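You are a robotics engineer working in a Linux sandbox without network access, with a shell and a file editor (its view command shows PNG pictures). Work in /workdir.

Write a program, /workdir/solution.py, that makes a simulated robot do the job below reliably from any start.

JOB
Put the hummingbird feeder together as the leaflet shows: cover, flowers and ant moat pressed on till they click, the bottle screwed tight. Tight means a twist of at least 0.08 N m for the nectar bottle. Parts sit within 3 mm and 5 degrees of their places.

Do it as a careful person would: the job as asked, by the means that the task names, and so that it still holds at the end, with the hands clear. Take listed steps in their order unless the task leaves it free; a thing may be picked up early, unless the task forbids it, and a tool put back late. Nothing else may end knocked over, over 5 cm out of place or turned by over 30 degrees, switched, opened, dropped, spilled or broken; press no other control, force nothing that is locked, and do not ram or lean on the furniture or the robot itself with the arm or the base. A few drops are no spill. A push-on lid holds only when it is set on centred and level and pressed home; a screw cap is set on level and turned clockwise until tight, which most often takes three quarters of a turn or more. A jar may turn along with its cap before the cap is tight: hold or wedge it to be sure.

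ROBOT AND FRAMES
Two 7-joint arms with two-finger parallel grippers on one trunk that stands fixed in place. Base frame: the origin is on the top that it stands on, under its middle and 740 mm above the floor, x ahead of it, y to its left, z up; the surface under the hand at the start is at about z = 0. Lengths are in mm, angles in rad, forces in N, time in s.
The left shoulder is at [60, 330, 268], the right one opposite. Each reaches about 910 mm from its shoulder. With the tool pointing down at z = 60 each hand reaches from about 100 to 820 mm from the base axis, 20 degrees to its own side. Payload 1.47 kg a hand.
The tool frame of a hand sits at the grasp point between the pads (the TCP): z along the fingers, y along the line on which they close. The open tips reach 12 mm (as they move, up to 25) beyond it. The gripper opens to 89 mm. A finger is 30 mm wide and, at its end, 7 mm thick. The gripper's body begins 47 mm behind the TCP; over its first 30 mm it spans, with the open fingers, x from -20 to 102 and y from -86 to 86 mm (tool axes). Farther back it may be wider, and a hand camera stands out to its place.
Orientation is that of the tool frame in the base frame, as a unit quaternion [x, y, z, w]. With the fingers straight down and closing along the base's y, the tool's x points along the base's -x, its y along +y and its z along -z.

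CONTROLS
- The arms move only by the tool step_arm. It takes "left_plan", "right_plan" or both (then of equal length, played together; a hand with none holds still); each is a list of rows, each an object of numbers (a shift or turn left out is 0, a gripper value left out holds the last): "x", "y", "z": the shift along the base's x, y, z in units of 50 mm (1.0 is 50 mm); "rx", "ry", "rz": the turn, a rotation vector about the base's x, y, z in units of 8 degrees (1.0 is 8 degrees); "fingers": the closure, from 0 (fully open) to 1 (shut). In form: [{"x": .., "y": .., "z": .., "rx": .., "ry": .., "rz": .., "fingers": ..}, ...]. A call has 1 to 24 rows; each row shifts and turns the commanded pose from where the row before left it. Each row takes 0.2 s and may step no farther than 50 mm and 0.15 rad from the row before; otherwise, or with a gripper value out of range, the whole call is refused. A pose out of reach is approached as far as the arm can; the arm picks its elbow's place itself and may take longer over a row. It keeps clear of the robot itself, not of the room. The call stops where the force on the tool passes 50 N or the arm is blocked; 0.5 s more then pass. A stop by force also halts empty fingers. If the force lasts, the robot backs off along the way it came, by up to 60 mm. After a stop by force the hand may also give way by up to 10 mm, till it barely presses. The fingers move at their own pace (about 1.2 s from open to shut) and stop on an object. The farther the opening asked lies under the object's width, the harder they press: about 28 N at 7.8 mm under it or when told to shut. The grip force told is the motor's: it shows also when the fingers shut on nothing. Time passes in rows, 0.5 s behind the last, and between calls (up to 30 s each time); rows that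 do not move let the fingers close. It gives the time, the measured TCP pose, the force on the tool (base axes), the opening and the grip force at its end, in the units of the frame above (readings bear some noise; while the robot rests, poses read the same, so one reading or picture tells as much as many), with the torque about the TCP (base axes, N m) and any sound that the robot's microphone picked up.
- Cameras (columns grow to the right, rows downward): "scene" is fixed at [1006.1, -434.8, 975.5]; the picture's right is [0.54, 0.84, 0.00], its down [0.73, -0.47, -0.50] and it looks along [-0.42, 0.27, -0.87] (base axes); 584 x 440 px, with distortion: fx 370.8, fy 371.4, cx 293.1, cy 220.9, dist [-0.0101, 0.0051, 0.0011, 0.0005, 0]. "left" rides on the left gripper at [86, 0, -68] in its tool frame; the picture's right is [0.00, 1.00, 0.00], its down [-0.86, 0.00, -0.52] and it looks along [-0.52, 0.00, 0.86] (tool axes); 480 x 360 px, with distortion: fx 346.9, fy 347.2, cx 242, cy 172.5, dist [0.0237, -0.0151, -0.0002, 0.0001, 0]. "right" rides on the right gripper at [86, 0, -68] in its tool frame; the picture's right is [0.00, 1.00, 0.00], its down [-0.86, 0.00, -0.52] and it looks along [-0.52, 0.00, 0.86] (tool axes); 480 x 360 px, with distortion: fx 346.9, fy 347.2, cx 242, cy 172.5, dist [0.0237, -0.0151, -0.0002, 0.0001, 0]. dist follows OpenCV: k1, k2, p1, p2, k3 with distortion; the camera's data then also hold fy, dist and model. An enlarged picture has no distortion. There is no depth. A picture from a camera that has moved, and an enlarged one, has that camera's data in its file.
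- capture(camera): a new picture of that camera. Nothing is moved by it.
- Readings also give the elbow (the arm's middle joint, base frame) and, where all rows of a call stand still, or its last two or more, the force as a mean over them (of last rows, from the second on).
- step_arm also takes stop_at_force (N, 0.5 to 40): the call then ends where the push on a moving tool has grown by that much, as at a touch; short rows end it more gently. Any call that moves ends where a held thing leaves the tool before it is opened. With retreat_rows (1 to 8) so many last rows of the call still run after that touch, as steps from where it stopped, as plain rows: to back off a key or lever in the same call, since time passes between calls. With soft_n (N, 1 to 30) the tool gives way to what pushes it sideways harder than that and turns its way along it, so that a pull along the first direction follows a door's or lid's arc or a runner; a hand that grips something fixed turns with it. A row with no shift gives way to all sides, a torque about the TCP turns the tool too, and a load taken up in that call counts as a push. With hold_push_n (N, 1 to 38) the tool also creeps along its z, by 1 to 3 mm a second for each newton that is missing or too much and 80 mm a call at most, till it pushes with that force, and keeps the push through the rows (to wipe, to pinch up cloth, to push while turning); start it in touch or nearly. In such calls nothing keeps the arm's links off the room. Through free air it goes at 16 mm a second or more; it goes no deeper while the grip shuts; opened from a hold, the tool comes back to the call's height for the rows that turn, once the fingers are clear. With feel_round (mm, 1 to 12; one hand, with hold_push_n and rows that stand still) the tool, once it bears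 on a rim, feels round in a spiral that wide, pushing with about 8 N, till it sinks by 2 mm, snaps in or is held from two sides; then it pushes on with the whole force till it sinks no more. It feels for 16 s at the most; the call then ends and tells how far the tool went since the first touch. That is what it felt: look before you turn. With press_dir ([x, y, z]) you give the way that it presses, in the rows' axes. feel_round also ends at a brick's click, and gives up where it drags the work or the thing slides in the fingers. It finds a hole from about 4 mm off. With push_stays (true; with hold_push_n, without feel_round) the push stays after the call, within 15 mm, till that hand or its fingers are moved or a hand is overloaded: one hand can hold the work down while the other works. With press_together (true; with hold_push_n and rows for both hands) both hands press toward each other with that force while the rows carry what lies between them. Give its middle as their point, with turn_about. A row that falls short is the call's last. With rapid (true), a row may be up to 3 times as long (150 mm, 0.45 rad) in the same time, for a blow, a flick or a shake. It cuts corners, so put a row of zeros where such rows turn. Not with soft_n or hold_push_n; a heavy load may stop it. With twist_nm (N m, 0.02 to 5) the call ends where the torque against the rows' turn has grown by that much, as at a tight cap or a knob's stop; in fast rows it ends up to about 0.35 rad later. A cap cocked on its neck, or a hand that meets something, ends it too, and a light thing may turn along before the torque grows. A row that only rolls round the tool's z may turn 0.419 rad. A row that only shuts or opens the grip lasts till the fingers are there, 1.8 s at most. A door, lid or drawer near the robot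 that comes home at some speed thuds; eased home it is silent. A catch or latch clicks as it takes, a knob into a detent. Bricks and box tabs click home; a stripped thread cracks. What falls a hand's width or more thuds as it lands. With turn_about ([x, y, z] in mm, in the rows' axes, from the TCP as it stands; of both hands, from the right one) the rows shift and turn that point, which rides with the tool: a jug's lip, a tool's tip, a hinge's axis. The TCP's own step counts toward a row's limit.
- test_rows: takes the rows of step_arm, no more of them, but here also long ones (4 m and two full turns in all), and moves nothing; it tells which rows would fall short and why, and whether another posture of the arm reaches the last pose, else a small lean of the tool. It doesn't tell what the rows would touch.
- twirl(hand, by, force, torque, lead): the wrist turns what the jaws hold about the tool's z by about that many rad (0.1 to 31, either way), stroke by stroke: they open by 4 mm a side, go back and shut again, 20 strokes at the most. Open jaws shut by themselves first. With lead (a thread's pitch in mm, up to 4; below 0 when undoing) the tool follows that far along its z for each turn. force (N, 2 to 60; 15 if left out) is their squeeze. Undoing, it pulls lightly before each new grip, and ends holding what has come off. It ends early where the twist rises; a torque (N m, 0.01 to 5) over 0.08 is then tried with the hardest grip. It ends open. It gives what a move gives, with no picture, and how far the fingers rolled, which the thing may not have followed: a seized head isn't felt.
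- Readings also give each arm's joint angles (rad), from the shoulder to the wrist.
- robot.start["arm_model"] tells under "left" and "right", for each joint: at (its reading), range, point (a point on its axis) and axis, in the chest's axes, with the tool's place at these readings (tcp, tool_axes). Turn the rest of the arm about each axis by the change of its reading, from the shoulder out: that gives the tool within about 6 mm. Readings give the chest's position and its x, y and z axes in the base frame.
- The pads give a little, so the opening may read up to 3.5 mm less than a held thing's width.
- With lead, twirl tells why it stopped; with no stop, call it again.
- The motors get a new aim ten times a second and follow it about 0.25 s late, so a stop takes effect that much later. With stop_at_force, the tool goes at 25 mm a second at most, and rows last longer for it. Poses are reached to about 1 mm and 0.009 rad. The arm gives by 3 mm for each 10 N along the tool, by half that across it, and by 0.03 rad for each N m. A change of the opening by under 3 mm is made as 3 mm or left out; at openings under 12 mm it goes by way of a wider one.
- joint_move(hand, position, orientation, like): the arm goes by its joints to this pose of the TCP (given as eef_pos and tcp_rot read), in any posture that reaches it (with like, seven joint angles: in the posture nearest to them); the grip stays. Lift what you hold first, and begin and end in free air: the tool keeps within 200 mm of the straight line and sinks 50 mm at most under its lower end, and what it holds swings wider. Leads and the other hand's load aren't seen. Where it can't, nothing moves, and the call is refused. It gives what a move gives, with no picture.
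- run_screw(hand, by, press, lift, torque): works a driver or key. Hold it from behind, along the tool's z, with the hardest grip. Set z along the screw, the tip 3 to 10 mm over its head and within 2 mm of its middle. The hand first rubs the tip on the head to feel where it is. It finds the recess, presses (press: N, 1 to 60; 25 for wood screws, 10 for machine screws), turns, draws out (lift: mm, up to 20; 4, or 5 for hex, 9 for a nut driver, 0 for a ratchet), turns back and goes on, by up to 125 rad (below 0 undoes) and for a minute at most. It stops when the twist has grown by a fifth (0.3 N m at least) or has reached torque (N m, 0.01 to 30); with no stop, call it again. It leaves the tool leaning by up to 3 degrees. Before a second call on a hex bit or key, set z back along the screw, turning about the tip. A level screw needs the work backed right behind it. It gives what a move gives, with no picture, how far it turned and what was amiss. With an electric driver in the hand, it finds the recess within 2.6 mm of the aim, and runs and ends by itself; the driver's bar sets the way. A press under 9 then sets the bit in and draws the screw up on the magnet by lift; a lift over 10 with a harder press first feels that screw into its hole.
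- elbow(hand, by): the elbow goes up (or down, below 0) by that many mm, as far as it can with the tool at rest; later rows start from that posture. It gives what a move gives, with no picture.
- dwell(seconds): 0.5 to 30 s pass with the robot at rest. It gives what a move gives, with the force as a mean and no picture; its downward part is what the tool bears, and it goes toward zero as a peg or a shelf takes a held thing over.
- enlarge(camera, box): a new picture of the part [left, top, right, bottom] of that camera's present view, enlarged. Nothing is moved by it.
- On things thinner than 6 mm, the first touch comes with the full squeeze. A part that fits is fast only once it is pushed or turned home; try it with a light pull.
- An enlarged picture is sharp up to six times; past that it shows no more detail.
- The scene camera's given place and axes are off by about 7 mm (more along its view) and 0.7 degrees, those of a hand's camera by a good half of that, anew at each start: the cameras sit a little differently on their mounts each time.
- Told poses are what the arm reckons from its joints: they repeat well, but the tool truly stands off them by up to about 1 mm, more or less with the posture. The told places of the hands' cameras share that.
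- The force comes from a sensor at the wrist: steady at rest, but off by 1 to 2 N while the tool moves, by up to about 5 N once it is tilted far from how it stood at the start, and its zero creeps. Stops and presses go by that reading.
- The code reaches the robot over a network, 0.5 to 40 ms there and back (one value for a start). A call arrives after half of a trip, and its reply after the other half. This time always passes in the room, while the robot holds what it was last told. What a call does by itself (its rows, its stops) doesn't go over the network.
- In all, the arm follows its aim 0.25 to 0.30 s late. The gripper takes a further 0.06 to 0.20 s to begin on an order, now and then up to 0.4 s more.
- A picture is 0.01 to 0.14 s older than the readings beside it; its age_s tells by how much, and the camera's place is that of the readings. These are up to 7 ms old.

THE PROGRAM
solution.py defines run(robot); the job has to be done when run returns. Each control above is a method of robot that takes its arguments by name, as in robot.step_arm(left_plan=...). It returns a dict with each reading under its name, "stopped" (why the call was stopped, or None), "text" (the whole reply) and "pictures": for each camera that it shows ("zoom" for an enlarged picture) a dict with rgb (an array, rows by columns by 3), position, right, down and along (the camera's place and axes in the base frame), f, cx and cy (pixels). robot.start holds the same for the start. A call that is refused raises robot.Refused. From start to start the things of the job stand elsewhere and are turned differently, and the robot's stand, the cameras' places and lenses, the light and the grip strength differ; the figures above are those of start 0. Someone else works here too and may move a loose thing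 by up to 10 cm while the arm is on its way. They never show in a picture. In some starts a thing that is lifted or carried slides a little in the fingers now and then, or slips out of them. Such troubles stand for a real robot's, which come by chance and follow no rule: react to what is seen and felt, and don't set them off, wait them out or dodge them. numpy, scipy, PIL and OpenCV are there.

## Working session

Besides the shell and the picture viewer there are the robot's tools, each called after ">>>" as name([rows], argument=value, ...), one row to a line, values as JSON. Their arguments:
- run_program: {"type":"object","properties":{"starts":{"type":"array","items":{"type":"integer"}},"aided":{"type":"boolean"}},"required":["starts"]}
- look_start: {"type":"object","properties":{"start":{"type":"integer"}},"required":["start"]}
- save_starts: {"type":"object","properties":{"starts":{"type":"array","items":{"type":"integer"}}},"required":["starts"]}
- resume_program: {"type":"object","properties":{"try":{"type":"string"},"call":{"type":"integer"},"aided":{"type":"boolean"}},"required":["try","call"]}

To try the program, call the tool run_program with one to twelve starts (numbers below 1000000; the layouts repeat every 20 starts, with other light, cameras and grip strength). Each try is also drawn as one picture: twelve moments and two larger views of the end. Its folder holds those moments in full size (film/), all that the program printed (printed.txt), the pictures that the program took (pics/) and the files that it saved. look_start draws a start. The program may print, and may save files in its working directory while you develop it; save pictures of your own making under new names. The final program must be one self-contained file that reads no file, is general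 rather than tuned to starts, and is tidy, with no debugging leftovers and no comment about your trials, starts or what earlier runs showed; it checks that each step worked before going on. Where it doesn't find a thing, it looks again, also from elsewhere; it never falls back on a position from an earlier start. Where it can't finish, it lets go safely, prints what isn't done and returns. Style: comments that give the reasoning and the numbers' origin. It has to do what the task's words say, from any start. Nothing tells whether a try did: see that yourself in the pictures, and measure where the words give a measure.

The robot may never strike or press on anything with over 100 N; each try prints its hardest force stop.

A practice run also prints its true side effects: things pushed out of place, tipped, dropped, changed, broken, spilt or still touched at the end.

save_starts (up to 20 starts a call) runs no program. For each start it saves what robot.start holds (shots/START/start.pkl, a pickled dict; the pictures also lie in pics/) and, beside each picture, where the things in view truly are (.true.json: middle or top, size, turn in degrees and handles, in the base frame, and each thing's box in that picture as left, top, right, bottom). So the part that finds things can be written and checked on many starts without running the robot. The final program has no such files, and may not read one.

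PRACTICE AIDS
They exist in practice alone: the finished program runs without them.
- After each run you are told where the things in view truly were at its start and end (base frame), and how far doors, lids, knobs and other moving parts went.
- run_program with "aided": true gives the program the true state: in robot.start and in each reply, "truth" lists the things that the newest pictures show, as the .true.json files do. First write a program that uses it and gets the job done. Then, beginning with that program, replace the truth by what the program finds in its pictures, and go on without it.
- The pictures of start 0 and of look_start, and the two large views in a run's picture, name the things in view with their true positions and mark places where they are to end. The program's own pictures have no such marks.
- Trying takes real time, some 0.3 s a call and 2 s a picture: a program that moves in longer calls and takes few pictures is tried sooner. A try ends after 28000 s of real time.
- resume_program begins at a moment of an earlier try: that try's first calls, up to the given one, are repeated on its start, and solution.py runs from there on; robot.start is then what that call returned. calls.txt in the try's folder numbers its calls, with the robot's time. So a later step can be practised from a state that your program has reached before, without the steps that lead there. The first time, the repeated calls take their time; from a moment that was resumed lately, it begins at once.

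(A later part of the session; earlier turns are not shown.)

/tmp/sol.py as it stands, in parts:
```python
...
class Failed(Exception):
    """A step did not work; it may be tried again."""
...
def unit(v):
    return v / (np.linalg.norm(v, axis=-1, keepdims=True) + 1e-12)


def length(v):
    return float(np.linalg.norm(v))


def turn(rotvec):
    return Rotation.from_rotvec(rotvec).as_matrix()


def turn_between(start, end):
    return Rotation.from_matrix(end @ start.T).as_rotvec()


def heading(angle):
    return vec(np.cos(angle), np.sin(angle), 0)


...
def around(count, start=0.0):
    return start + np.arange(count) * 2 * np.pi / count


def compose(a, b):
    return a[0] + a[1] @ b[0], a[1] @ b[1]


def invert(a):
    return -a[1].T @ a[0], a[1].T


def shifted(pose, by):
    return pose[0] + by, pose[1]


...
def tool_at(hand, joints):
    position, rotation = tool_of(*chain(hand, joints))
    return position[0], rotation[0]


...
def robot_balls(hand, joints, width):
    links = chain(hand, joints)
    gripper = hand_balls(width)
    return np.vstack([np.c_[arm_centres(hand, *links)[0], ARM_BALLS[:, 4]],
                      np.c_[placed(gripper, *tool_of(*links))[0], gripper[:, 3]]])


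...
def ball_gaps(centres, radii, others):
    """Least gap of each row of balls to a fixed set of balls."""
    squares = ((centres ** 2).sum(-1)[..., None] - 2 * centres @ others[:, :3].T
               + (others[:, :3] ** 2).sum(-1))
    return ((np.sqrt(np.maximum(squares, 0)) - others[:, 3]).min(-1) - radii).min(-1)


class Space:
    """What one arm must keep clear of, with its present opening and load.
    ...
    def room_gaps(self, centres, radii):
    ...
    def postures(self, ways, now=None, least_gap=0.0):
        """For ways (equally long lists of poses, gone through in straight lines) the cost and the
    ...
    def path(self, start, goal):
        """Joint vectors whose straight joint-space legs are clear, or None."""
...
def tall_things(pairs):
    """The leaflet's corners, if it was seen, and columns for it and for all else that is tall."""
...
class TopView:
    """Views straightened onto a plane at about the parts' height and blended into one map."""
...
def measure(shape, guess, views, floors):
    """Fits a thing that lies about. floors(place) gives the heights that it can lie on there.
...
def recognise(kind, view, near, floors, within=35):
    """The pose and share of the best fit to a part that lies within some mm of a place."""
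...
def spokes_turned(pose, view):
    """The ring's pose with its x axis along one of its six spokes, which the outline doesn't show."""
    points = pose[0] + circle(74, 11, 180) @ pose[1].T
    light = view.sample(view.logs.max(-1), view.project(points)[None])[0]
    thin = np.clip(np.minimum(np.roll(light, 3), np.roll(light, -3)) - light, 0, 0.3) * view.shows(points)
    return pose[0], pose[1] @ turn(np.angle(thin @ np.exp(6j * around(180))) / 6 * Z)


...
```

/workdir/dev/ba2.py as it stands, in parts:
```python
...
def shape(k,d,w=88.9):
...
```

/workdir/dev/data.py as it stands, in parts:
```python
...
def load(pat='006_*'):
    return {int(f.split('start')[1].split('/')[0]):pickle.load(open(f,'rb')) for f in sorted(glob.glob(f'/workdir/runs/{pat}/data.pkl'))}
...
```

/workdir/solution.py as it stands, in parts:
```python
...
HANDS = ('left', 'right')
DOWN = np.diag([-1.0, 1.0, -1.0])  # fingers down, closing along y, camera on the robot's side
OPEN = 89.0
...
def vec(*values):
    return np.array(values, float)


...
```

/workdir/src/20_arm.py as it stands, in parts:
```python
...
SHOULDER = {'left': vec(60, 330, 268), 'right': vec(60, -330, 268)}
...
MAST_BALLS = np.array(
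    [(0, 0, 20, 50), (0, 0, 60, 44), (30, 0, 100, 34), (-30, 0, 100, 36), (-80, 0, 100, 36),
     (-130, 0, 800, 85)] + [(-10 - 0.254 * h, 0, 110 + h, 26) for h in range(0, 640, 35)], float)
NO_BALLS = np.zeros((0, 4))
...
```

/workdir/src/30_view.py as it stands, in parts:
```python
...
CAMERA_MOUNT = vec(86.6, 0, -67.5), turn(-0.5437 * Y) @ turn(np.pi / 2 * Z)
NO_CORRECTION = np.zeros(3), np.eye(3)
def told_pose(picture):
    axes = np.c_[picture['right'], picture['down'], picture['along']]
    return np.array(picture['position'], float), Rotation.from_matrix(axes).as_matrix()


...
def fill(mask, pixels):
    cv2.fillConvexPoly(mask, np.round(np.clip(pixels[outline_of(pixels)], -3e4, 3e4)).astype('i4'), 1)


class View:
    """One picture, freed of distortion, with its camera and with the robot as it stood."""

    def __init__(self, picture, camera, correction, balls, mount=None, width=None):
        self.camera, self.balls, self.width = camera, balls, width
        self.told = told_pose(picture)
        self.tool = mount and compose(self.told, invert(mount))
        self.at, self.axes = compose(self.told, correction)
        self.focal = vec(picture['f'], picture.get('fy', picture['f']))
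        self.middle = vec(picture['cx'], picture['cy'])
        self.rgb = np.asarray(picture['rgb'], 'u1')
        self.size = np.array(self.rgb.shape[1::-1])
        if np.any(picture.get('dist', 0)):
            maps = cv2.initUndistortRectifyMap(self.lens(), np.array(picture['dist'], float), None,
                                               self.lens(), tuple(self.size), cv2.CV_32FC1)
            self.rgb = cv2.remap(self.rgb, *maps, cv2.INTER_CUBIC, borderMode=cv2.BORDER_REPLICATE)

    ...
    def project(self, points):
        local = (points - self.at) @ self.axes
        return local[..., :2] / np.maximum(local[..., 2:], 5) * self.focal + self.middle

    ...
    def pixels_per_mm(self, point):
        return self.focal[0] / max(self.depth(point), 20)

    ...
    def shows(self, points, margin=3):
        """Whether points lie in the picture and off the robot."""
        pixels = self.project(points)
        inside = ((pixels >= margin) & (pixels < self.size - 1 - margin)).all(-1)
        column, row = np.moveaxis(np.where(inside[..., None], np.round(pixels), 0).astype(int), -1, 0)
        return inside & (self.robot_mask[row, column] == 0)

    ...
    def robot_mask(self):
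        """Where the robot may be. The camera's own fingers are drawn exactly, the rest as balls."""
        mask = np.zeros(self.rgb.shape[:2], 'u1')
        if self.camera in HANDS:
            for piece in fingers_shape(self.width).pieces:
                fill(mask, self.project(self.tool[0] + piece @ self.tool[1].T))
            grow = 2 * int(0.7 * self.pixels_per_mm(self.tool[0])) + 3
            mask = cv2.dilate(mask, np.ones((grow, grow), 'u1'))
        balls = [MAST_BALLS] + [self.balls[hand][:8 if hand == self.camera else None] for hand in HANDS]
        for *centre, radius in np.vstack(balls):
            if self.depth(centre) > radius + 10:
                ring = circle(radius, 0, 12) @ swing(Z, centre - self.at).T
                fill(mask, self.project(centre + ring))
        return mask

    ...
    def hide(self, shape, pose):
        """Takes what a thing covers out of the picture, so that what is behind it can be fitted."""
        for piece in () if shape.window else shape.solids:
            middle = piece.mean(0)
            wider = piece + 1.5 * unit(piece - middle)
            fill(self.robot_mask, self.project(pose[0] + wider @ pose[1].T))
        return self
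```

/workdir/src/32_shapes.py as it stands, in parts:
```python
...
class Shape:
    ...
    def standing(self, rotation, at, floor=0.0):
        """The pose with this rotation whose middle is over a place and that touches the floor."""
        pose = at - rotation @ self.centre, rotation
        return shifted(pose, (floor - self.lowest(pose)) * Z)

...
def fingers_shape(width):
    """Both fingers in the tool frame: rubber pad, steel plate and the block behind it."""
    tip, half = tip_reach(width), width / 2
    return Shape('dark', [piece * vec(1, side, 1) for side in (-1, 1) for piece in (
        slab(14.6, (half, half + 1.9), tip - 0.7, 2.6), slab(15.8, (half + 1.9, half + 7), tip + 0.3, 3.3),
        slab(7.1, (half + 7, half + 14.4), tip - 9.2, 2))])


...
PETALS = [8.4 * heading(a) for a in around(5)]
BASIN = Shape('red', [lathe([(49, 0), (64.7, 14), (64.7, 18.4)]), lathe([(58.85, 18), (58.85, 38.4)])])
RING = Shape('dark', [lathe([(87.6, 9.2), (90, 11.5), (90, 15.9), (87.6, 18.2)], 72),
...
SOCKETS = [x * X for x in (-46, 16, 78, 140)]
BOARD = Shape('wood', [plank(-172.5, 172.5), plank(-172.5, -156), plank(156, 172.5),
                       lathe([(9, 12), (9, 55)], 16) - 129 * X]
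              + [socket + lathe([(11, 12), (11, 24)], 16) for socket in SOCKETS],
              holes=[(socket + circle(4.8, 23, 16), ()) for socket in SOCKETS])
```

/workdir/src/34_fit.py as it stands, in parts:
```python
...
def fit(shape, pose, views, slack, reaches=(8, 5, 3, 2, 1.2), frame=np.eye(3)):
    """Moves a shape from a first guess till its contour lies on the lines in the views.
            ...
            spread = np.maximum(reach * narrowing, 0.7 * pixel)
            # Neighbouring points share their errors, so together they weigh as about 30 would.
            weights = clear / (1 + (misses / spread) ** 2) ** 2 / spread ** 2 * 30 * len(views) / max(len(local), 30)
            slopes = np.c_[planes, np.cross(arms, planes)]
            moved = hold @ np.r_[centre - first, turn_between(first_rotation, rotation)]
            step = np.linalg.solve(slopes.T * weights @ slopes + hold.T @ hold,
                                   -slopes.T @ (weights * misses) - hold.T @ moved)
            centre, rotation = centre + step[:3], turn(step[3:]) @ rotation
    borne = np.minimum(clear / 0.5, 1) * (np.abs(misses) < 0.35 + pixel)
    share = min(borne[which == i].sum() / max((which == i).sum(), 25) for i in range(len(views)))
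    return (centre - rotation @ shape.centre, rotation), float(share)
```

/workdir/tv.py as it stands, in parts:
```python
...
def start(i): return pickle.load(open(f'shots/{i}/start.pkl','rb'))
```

```bash
cd /workdir; sed -i 's/lathe(\[(49, 0), (64.7, 14), (64.7, 18.4)\])/lathe([(49, 0), (64.3, 14), (64.3, 18.4)])/' src/32_shapes.py; sed -i 's/(np.abs(misses) < 0.35 + pixel)/(np.abs(misses) < 0.45 + pixel)/' src/34_fit.py
cat > src/40_rig.py <<'E'


# ---------------------------------------------------------------- moving and looking

# In transit the hand stays over all that may lie on the table unseen.
UNSEEN = np.array([[0, 0, 5000, 45.0]])


def other(hand):
    return 'left' if hand == 'right' else 'right'


def outward(hand):
    return np.sign(SHOULDER[hand][1])


def from_shoulder(hand, places):
    return np.linalg.norm((places - SHOULDER[hand])[..., :2], axis=-1)


def camera_pose(at, along):
    """The tool pose that puts its camera at a place, looking along a way, with the picture level."""
    along = unit(along)
    right = unit(np.cross(Z, along))
    return compose((at, np.c_[right, np.cross(along, right), along]), invert(CAMERA_MOUNT))


def drawn_back(pose, by):
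    return shifted(pose, -by * pose[1][:, 2])


class Rig:
    """The robot with its latest readings and what is known to be in its way. One arm works at a
    time; the other waits, folded up high."""

    def __init__(self, robot):
        self.robot, self.now, self.clicks, self.parked = robot, dict(robot.start), 0, set()
        self.correction = {hand: NO_CORRECTION for hand in HANDS}
        self.calibration = {hand: 0.0 for hand in HANDS}
        self.mount = {hand: compose(invert(self.pose(hand)), told_pose(robot.start['pictures'][hand]))
                      for hand in HANDS}
        self.load = {hand: NO_BALLS for hand in HANDS}
        self.obstacles = {}
        # No wall stands within these discs (x, y, radius): round the mast, round the arms' feet,
        # which need this room to turn, round the hands as they started and straight ahead.
        self.free = [(0, 0, 125), (480, 0, 250)]
        for hand in HANDS:
            self.free += [(*SHOULDER[hand][:2], 190), (*self.pose(hand)[0][:2], 120), (400, 300 * outward(hand), 200)]

    def call(self, control, **arguments):
        reply = getattr(self.robot, control)(**arguments)
        self.now.update(reply)
        self.clicks += 'snap' in str(reply.get('heard'))
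        return reply

    def pose(self, hand):
        return np.array(self.now[hand + '_eef_pos']), Rotation.from_quat(self.now[hand + '_tcp_rot']).as_matrix()

    def joints(self, hand):
        return np.array(self.now[hand + '_joint angles'])

    def width(self, hand):
        return self.now[hand + '_gripper_width']

    def twist(self, hand):
        return self.now[hand + '_wrist_torque'][2]

    def balls(self, hand):
        (at, rotation), load = self.pose(hand), self.load[hand]
        return np.vstack([robot_balls(hand, self.joints(hand), self.width(hand)),
                          np.c_[at + load[:, :3] @ rotation.T, load[:, 3]]])

    def space(self, hand, width=None, without=None, extra=NO_BALLS, loaded=True, alone=False):
        """The room for one arm. Alone, it counts on the other arm's making way."""
        columns = [extra] + [each for thing, each in self.obstacles.items() if thing is not without]
        fixed = np.vstack([MAST_BALLS, self.balls(other(hand))[:5 if alone else None]])
        return Space(hand, self.width(hand) if width is None else width, np.vstack(columns), fixed,
                     np.array(self.free, float), self.load[hand] if loaded else NO_BALLS)

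    def use(self, hand):
        self.park(other(hand))
        self.parked.discard(hand)

    def park(self, hand):
        if hand not in self.parked:
            options = [(out, yaw) for out in (0.9, 0.45, 0.0) for yaw in around(6)]
            ways = [[(SHOULDER[hand] + 210 * heading(out * outward(hand)) + 290 * Z, turn(yaw * Z) @ DOWN)]
                    for out, yaw in options]
            self.reach(hand, ways, np.array([1 - out for out, _ in options]))
            self.parked.add(hand)

    def reach(self, hand, ways, extra_costs=0.0, space=None, least_gap=0.0):
        """Travels to the first pose of the cheapest of the ways and returns that way's index."""
        costs, joints = (space or self.space(hand)).postures(ways, self.joints(hand), least_gap)
        costs = costs + extra_costs
        for i in np.argsort(costs)[:5]:
            if np.isfinite(costs[i]) and self.travel(hand, joints[i]):
                return int(i)
        raise Failed(f'the {hand} hand finds no way there')

    def travel(self, hand, goal):
        """Goes by the joints along a clear path. False if there is none or the robot refuses it."""
        legs = self.space(hand, extra=UNSEEN).path(self.joints(hand), goal)
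        return legs is not None and all(self.leg(hand, joints) for joints in legs)

    def leg(self, hand, joints, splits=2):
        position, rotation = tool_at(hand, joints)
        try:
            reply = self.call('joint_move', hand=hand, position=position.tolist(), like=joints.tolist(),
                              orientation=Rotation.from_matrix(rotation).as_quat().tolist())
        except self.robot.Refused:
            # A leg that bulges too far from the straight line is refused; its halves bulge less.
            middle = (self.joints(hand) + joints) / 2
            return splits > 0 and self.leg(hand, middle, splits - 1) and self.leg(hand, joints, splits - 1)
        if reply['stopped']:
            raise Failed(f'the {hand} arm was stopped: {reply["stopped"]}')
        return True

    def step(self, hand, rows, **options):
        """Plays rows and says why they were stopped, if they were."""
        return self.call('step_arm', **{hand + '_plan': rows}, **options)['stopped']

    def rows(self, hand, pose):
        at, rotation = self.pose(hand)
        shift, spin = pose[0] - at, turn_between(rotation, pose[1])
        count = int(np.ceil(max(length(shift) / 30, length(spin) / 0.12, 1)))
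        values = np.r_[shift / 50, np.degrees(spin) / 8] / count
        return [dict(zip(('x', 'y', 'z', 'rx', 'ry', 'rz'), values.tolist()))] * min(count, 24)

    def line(self, hand, pose):
        stopped = self.step(hand, self.rows(hand, pose))
        if stopped:
            raise Failed(f'the {hand} arm was stopped: {stopped}')

    def feel(self, hand, pose, force=3.5):
        """Goes straight to a pose unless it touches something. Returns how far short it ended."""
        self.step(hand, self.rows(hand, pose), stop_at_force=force)
        return length(pose[0] - self.pose(hand)[0])

    def push(self, hand, force):
        """Bears straight down with a force, which lasts till the next move."""
        self.step(hand, [{}] * 2, hold_push_n=force, press_dir=[0, 0, -1])

    def roll(self, hand, angle, step, **options):
        """Turns the hand about the upright, clockwise from above, in rows of at most step rad."""
        count = min(int(abs(angle) / step) + 1, 24)
        return self.step(hand, [{'rz': -np.degrees(np.clip(angle / count, -step, step)) / 8}] * count, **options)

    def fingers(self, hand, width):
        self.step(hand, [{'fingers': float(np.clip(1 - width / OPEN, 0, 1))}])

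    def view_of(self, hand, picture):
        return View(picture, hand, self.correction[hand], {each: self.balls(each) for each in HANDS},
                    self.mount[hand], self.width(hand))

    def capture(self, hand):
        return self.view_of(hand, self.robot.capture(camera=hand)['pictures'][hand])

    def enlarge(self, hand, box):
        return self.view_of(hand, self.robot.enlarge(camera=hand, box=[float(b) for b in box])['pictures']['zoom'])

    def close_up(self, hand, point, size):
        """An enlarged picture, at least size mm wide and high, round a point."""
        picture = self.robot.start['pictures'][hand]
        at, axes = compose(compose(self.pose(hand), self.mount[hand]), self.correction[hand])
        x, y, depth = (point - at) @ axes
        high, wide = picture['rgb'].shape[:2]
        half = vec(wide, high) / 2 * np.clip(picture['f'] * size / max(depth, 1) / high, 1 / 6, 1)
        middle = vec(picture['cx'], picture['cy']) + picture['f'] * vec(x, y) / max(depth, 1)
        middle = np.clip(middle, half, vec(wide, high) - half)
        return self.enlarge(hand, np.r_[middle - half, middle + half])

    def calibrate(self, hand):
        """Finds how the camera truly sits from where it shows the open fingers, which stand in the
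        picture's lower corners. Before a dark background it is tried again at the next stop."""
        if self.calibration[hand] > 0.75 or self.width(hand) < OPEN - 2:
            return
        views = [self.enlarge(hand, box) for box in ((0, 210, 200, 360), (280, 210, 480, 360))]
        for view in views:
            view.robot_mask[:] = 0
        tool = views[0].tool
        seen, share = fit(fingers_shape(self.width(hand)), tool, views, (4, 4, 4, 0.005, 0.005, 0.005),
                          (7, 6, 4, 3, 2, 1, 0.6), tool[1])
        if share > self.calibration[hand]:
            true_camera = compose(tool, compose(invert(seen), (views[0].at, views[0].axes)))
            self.calibration[hand], self.correction[hand] = share, compose(invert(views[0].told), true_camera)

    def aim(self, hand, point, distance, spread, shunned=()):
        """Puts the camera at a distance from a point, with a free sight of all within spread mm of
        it, and if it can not from the shunned directions."""
        sides = np.array([heading(yaw) * np.cos(up) + Z * np.sin(up) for yaw in around(12) for up in (1.3, 1.05, 0.8, 0.55)])
        space = self.space(hand)
        steps = np.linspace(0.3, 0.9, 9)
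        sight = point + distance * steps[:, None] * sides[:, None]
        widths = spread * (1 - steps)
        blocked = -np.minimum(space.room_gaps(sight, widths), ball_gaps(sight, widths, np.vstack([space.fixed, self.balls(hand)[:5]])))
        costs = 2 * np.abs(np.arcsin(sides[:, 2]) - 1.05) + 0.15 * np.clip(blocked, 0, 40)
        for side in shunned:
            costs += 1.5 * (sides @ side > 0.85)
        return sides[self.reach(hand, [[camera_pose(point + side * distance, -side)] for side in sides], costs, least_gap=12)]
E
python3 - <<'E'
p='/workdir/src/30_view.py'; s=open(p).read()
s=s.replace("""    def __init__(self, picture, camera, correction, balls, mount=None, width=None):
        self.camera, self.balls, self.width = camera, balls, width
        self.told = told_pose(picture)
        self.tool = mount and compose(self.told, invert(mount))
""","""    def __init__(self, picture, hand, correction, balls, mount, width):
        self.hand, self.balls, self.width = hand, balls, width
        self.told = told_pose(picture)
        self.tool = compose(self.told, invert(mount))
""")
s=s.replace("""        if self.camera in HANDS:
            for piece in fingers_shape(self.width).pieces:
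                fill(mask, self.project(self.tool[0] + piece @ self.tool[1].T))
            grow = 2 * int(0.7 * self.pixels_per_mm(self.tool[0])) + 3
            mask = cv2.dilate(mask, np.ones((grow, grow), 'u1'))
""","""        for piece in fingers_shape(self.width).pieces:
            fill(mask, self.project(self.tool[0] + piece @ self.tool[1].T))
        grow = 2 * int(0.7 * self.pixels_per_mm(self.tool[0])) + 3
        mask = cv2.dilate(mask, np.ones((grow, grow), 'u1'))
""").replace("hand == self.camera","hand == self.hand").replace("One picture, freed","One picture of a hand's camera, freed").replace(", with its camera and with the robot as it stood.",", with the robot as it stood.")
open(p,'w').write(s)
E
cat > src/50_table.py <<'E'


# ---------------------------------------------------------------- keeping track of the parts

# Where each hand's camera surveys from, 540 mm up (x, y outward, heading in degrees): ahead, out
# to its own side, back at the robot's feet and across the middle.
SURVEY_STOPS = (400, 250, 12), (370, 250, 100), (590, 260, 180), (380, 400, -90)
NOT_SURVEYED = np.array([[0, 0, 5000, 290.0]])  # higher than the leaflet
SPOTS = np.array([(x, y, 0.0) for x in range(100, 720, 15) for y in range(-450, 451, 15)])


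class Part:
    """One thing on the table. Its pose is None while it is missing, and rough till a close view
    bears it out."""

    def __init__(self, kind):
        self.kind, self.shape = kind, kind.shape
        self.pose = self.view = None
        self.missed_at = []  # where it was looked for in vain
        self.seen_from = []  # the directions of the close looks so far

    @property
    def place(self):
        return self.shape.middle(self.pose)


class Table:
    """Where the parts are, loose or mounted in the feeder, and how they are found again."""

    def __init__(self, rig):
        self.rig, self.leaflet = rig, None
        self.parts = [Part(KINDS[name]) for name in ('basin', 'ring', 'cover', 'bottle', 'moat', 'board') + ('flower',) * 4]
        self.basin, self.ring, self.cover, self.bottle, self.moat, self.board, *self.flowers = self.parts
        self.mounted = []
        self.standing_room = [(0, 0)] + [SHOULDER[hand][:2] for hand in HANDS]

    def note(self, part, pose, view=None):
        """Records a pose, with the view that bears it out. A rough one gets a wider berth."""
        part.pose, part.view = pose, view
        self.rig.obstacles.pop(part, None)
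        if pose is not None:
            rough = view is None and part not in self.mounted
            self.rig.obstacles[part] = part.shape.columns(pose) + rough * vec(0, 0, 5, 5)
        if view is not None:
            # Whoever laid the part there had room for a hand round it.
            self.rig.free.append((*part.place[:2], 150))

    def lose(self, part, place=None):
        part.missed_at.append(part.place if place is None else place)
        self.note(part, None)

    def floors(self, part):
        """A function that gives the heights on which the part can lie at a place."""
        def heights(place):
            if part in self.mounted:
                return [part.kind.seat]
            raised = []
            if self.board.pose is not None and part is not self.board:
                inside = (vec(172.5, 35) - np.abs((place - self.board.pose[0]) @ self.board.pose[1])[:2]).min()
                raised += [(12.0, inside)]
            if self.cover in self.mounted and self.cover.pose is not None:
                raised += [(43.0, 63 - length((place - self.cover.place)[:2]))]
            return ([height for height, inside in raised if inside > -10]
                    + [0.0] * all(inside < 10 for _, inside in raised))
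        return heights

    def others_hidden(self, view, part):
        """Hides what is mounted on the part, and other parts that could be taken for it."""
        later = self.mounted[self.mounted.index(part) + 1:] if part in self.mounted else []
        for each in self.parts:
            twin = each.kind is part.kind and each is not part and (each.view is not None or each in self.mounted)
            if each.pose is not None and (twin or each in later):
                view.hide(each.shape, each.pose)
        return view

    def survey(self):
        """Looks over all that the arms can reach, in stereo pairs that also show what is tall."""
        rig, pairs = self.rig, []
        if 'tall' not in rig.obstacles:
            rig.obstacles['tall'] = NOT_SURVEYED
        for hand in sorted(HANDS, key=lambda each: each in rig.parked):
            rig.use(hand)
            stops = [(vec(x, y * outward(hand), 540), np.radians(way * outward(hand))) for x, y, way in SURVEY_STOPS]
            while stops:
                poses = [camera_pose(at, heading(way + aside) * 0.62 - Z * 0.79) for at, way in stops for aside in (0, 0.25, -0.25)]
                ways = [[shifted(pose, side * 30 * pose[1][:, 1]) for side in sides] for pose in poses for sides in ((1, -1), (-1, 1))]
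                try:
                    choice = rig.reach(hand, ways, np.tile([0, 0, 0.6, 0.6, 0.6, 0.6], len(stops)))
                except Failed:
                    break  # the other stops overlap these
                rig.calibrate(hand)
                first = rig.capture(hand)
                rig.line(hand, ways[choice][1])
                pairs.append((first, rig.capture(hand)))
                del stops[choice // 6]
        if not pairs:
            raise Failed('no camera gets a view of the table')
        self.leaflet, rig.obstacles['tall'] = tall_things(pairs)
        if self.leaflet is not None:
            self.standing_room += [corner[:2] for corner in self.leaflet[:2]]
        views = [view for pair in pairs for view in pair]
        self.spot(TopView(views, self.leaflet), [part for part in self.parts if part.pose is None])
        if self.board.pose is not None and self.board.view is None:
            self.refine_board(sorted(views, key=lambda view: -view.shows(self.board.place + SOCKETS @ self.board.pose[1].T).sum()
                                     * view.pixels_per_mm(self.board.place))[:3], (14, 10, 6, 4, 3))

    def refine_board(self, views, reaches):
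        at, rotation = self.board.pose
        pose, share = max((fit(BOARD, (at, rotation @ turn(end * Z)), views, (10, 10, 0.2, 0.002, 0.002, 0.05), reaches)
                           for end in (0, np.pi)), key=lambda each: each[1])
        if share > self.board.kind.enough:
            self.note(self.board, pose, views[0])

    def spot(self, top, parts):
        """Gives each of the missing parts the best place in a top view that nothing else explains."""
        places = {kind: top.places(kind.pattern, kind.half) for kind in {part.kind for part in parts}}
        for part in parts:
            def merit(found):
                score, place, _ = found
                for each in self.parts:
                    if each.pose is not None and each.shape.colour == part.shape.colour:
                        # What is mounted stands above the top view's plane and smears out in it.
                        reach = 90 if each in self.mounted else each.shape.size / 2
                        score -= (1 if each.kind is part.kind or each.view is not None else 0.3) * (length((each.place - place)[:2]) < reach) * (not (each in self.mounted and part in self.mounted))
                return score - 0.2 * sum(length((missed - place)[:2]) < 30 for missed in part.missed_at[1:])

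            best = max(places[part.kind], key=merit, default=None)
            if best is not None and merit(best) > 0.33:
                rest = turn(best[2] * Z) @ part.kind.rests[0][0]
                self.note(part, part.shape.standing(rest, best[1], max(self.floors(part)(best[1]))))
                self.standing_room.append(best[1][:2])

    def look_at(self, place, distance, spread, shunned=()):
        """Aims an empty hand's camera at a place. Returns the hand and the direction it looks from."""
        rig = self.rig
        hands = [hand for hand in HANDS if not len(rig.load[hand])]
        for hand in sorted(hands, key=lambda each: abs(from_shoulder(each, place) - 400) + 100 * (each in rig.parked)):
            try:
                rig.use(hand)
                return hand, rig.aim(hand, place, distance, spread, shunned)
            except Failed as why:
                trouble = why
        raise trouble

    def locate(self, part):
        """Looks closely at a part. Where it isn't, looks from higher up, then over the whole table."""
        overviews = []
        for _ in range(7):
            if part.pose is None and part.missed_at and len(overviews) < 3:
                place = part.missed_at[-1] * (1, 1, 0)
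                hand, side = self.look_at(place, 400, 100, overviews)
                overviews.append(side)
                self.spot(TopView([self.rig.capture(hand)], self.leaflet, place[:2] - 330, place[:2] + 330), [part])
            elif part.pose is None:
                self.survey()
                if part.pose is None:
                    break
            if part.pose is not None and self.study(part):
                return
        raise Failed(f'the {part.kind.name} is nowhere to be seen')

    def study(self, part):
        """Takes a close look at a part, and at what lies so near it that the fingers must mind it."""
        hand, side = self.look_at(part.place, 165 + 0.55 * part.shape.size, part.shape.size / 2, part.seen_from[-2:])
        part.seen_from.append(side)
        if not self.identify(part, hand):
            self.lose(part)
            return False
        for each in self.parts:
            if each.pose is not None and each.view is None and each not in self.mounted:
                columns = self.rig.obstacles[each]
                gaps = np.linalg.norm(columns[:, :2] - part.place[:2], axis=1) - columns[:, 2]
                if gaps.min() < part.shape.size / 2 + 30:
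                    self.identify(each, hand)
        return True

    def identify(self, part, hand):
        """Finds a part's pose anew in a picture from where the hand is."""
        view = self.others_hidden(self.rig.close_up(hand, part.place, part.shape.size + 60), part)
        if part is self.board:
            return self.refine_board([view], (8, 5, 3, 2))
        pose, share = recognise(part.kind, view, part.place, self.floors(part))
        if share > part.kind.enough:
            self.accept(part, spokes_turned(pose, view) if part is self.ring else pose, view)
        return share > part.kind.enough

    def confirm(self, part, hand):
        """Sees that a loose part is still as it was. The two views together tell its pose best."""
        view = self.others_hidden(self.rig.close_up(hand, part.place, part.shape.size + 50), part)
        pose, share = measure(part.shape, part.pose, [part.view, view], self.floors(part))
        if share > part.kind.enough:
            self.note(part, pose, view)
        return share > part.kind.enough

    def track(self, part, hand, held=None):
        """Measures where a mounted part is now, looking past the held part."""
        view = self.others_hidden(self.rig.close_up(hand, part.place, part.shape.size + 20), part)
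        if held is not None:
            view.hide(held.part.shape, compose(view.tool, held.pose))
        pose, share = fit(part.shape, part.pose, [view], (6, 6, 0.3, 0.003, 0.003, 0.15), (12, 8, 5, 3, 2, 1.2))
        if share > part.kind.enough:
            self.accept(part, pose, view)
        return share > part.kind.enough

    def accept(self, part, pose, view):
        """Takes a measured pose. The whole feeder goes with a mounted part, flat on the table."""
        if part not in self.mounted:
            return self.note(part, pose, view)
        for each in self.mounted:
            ...
E
```

```text
(no output)
```

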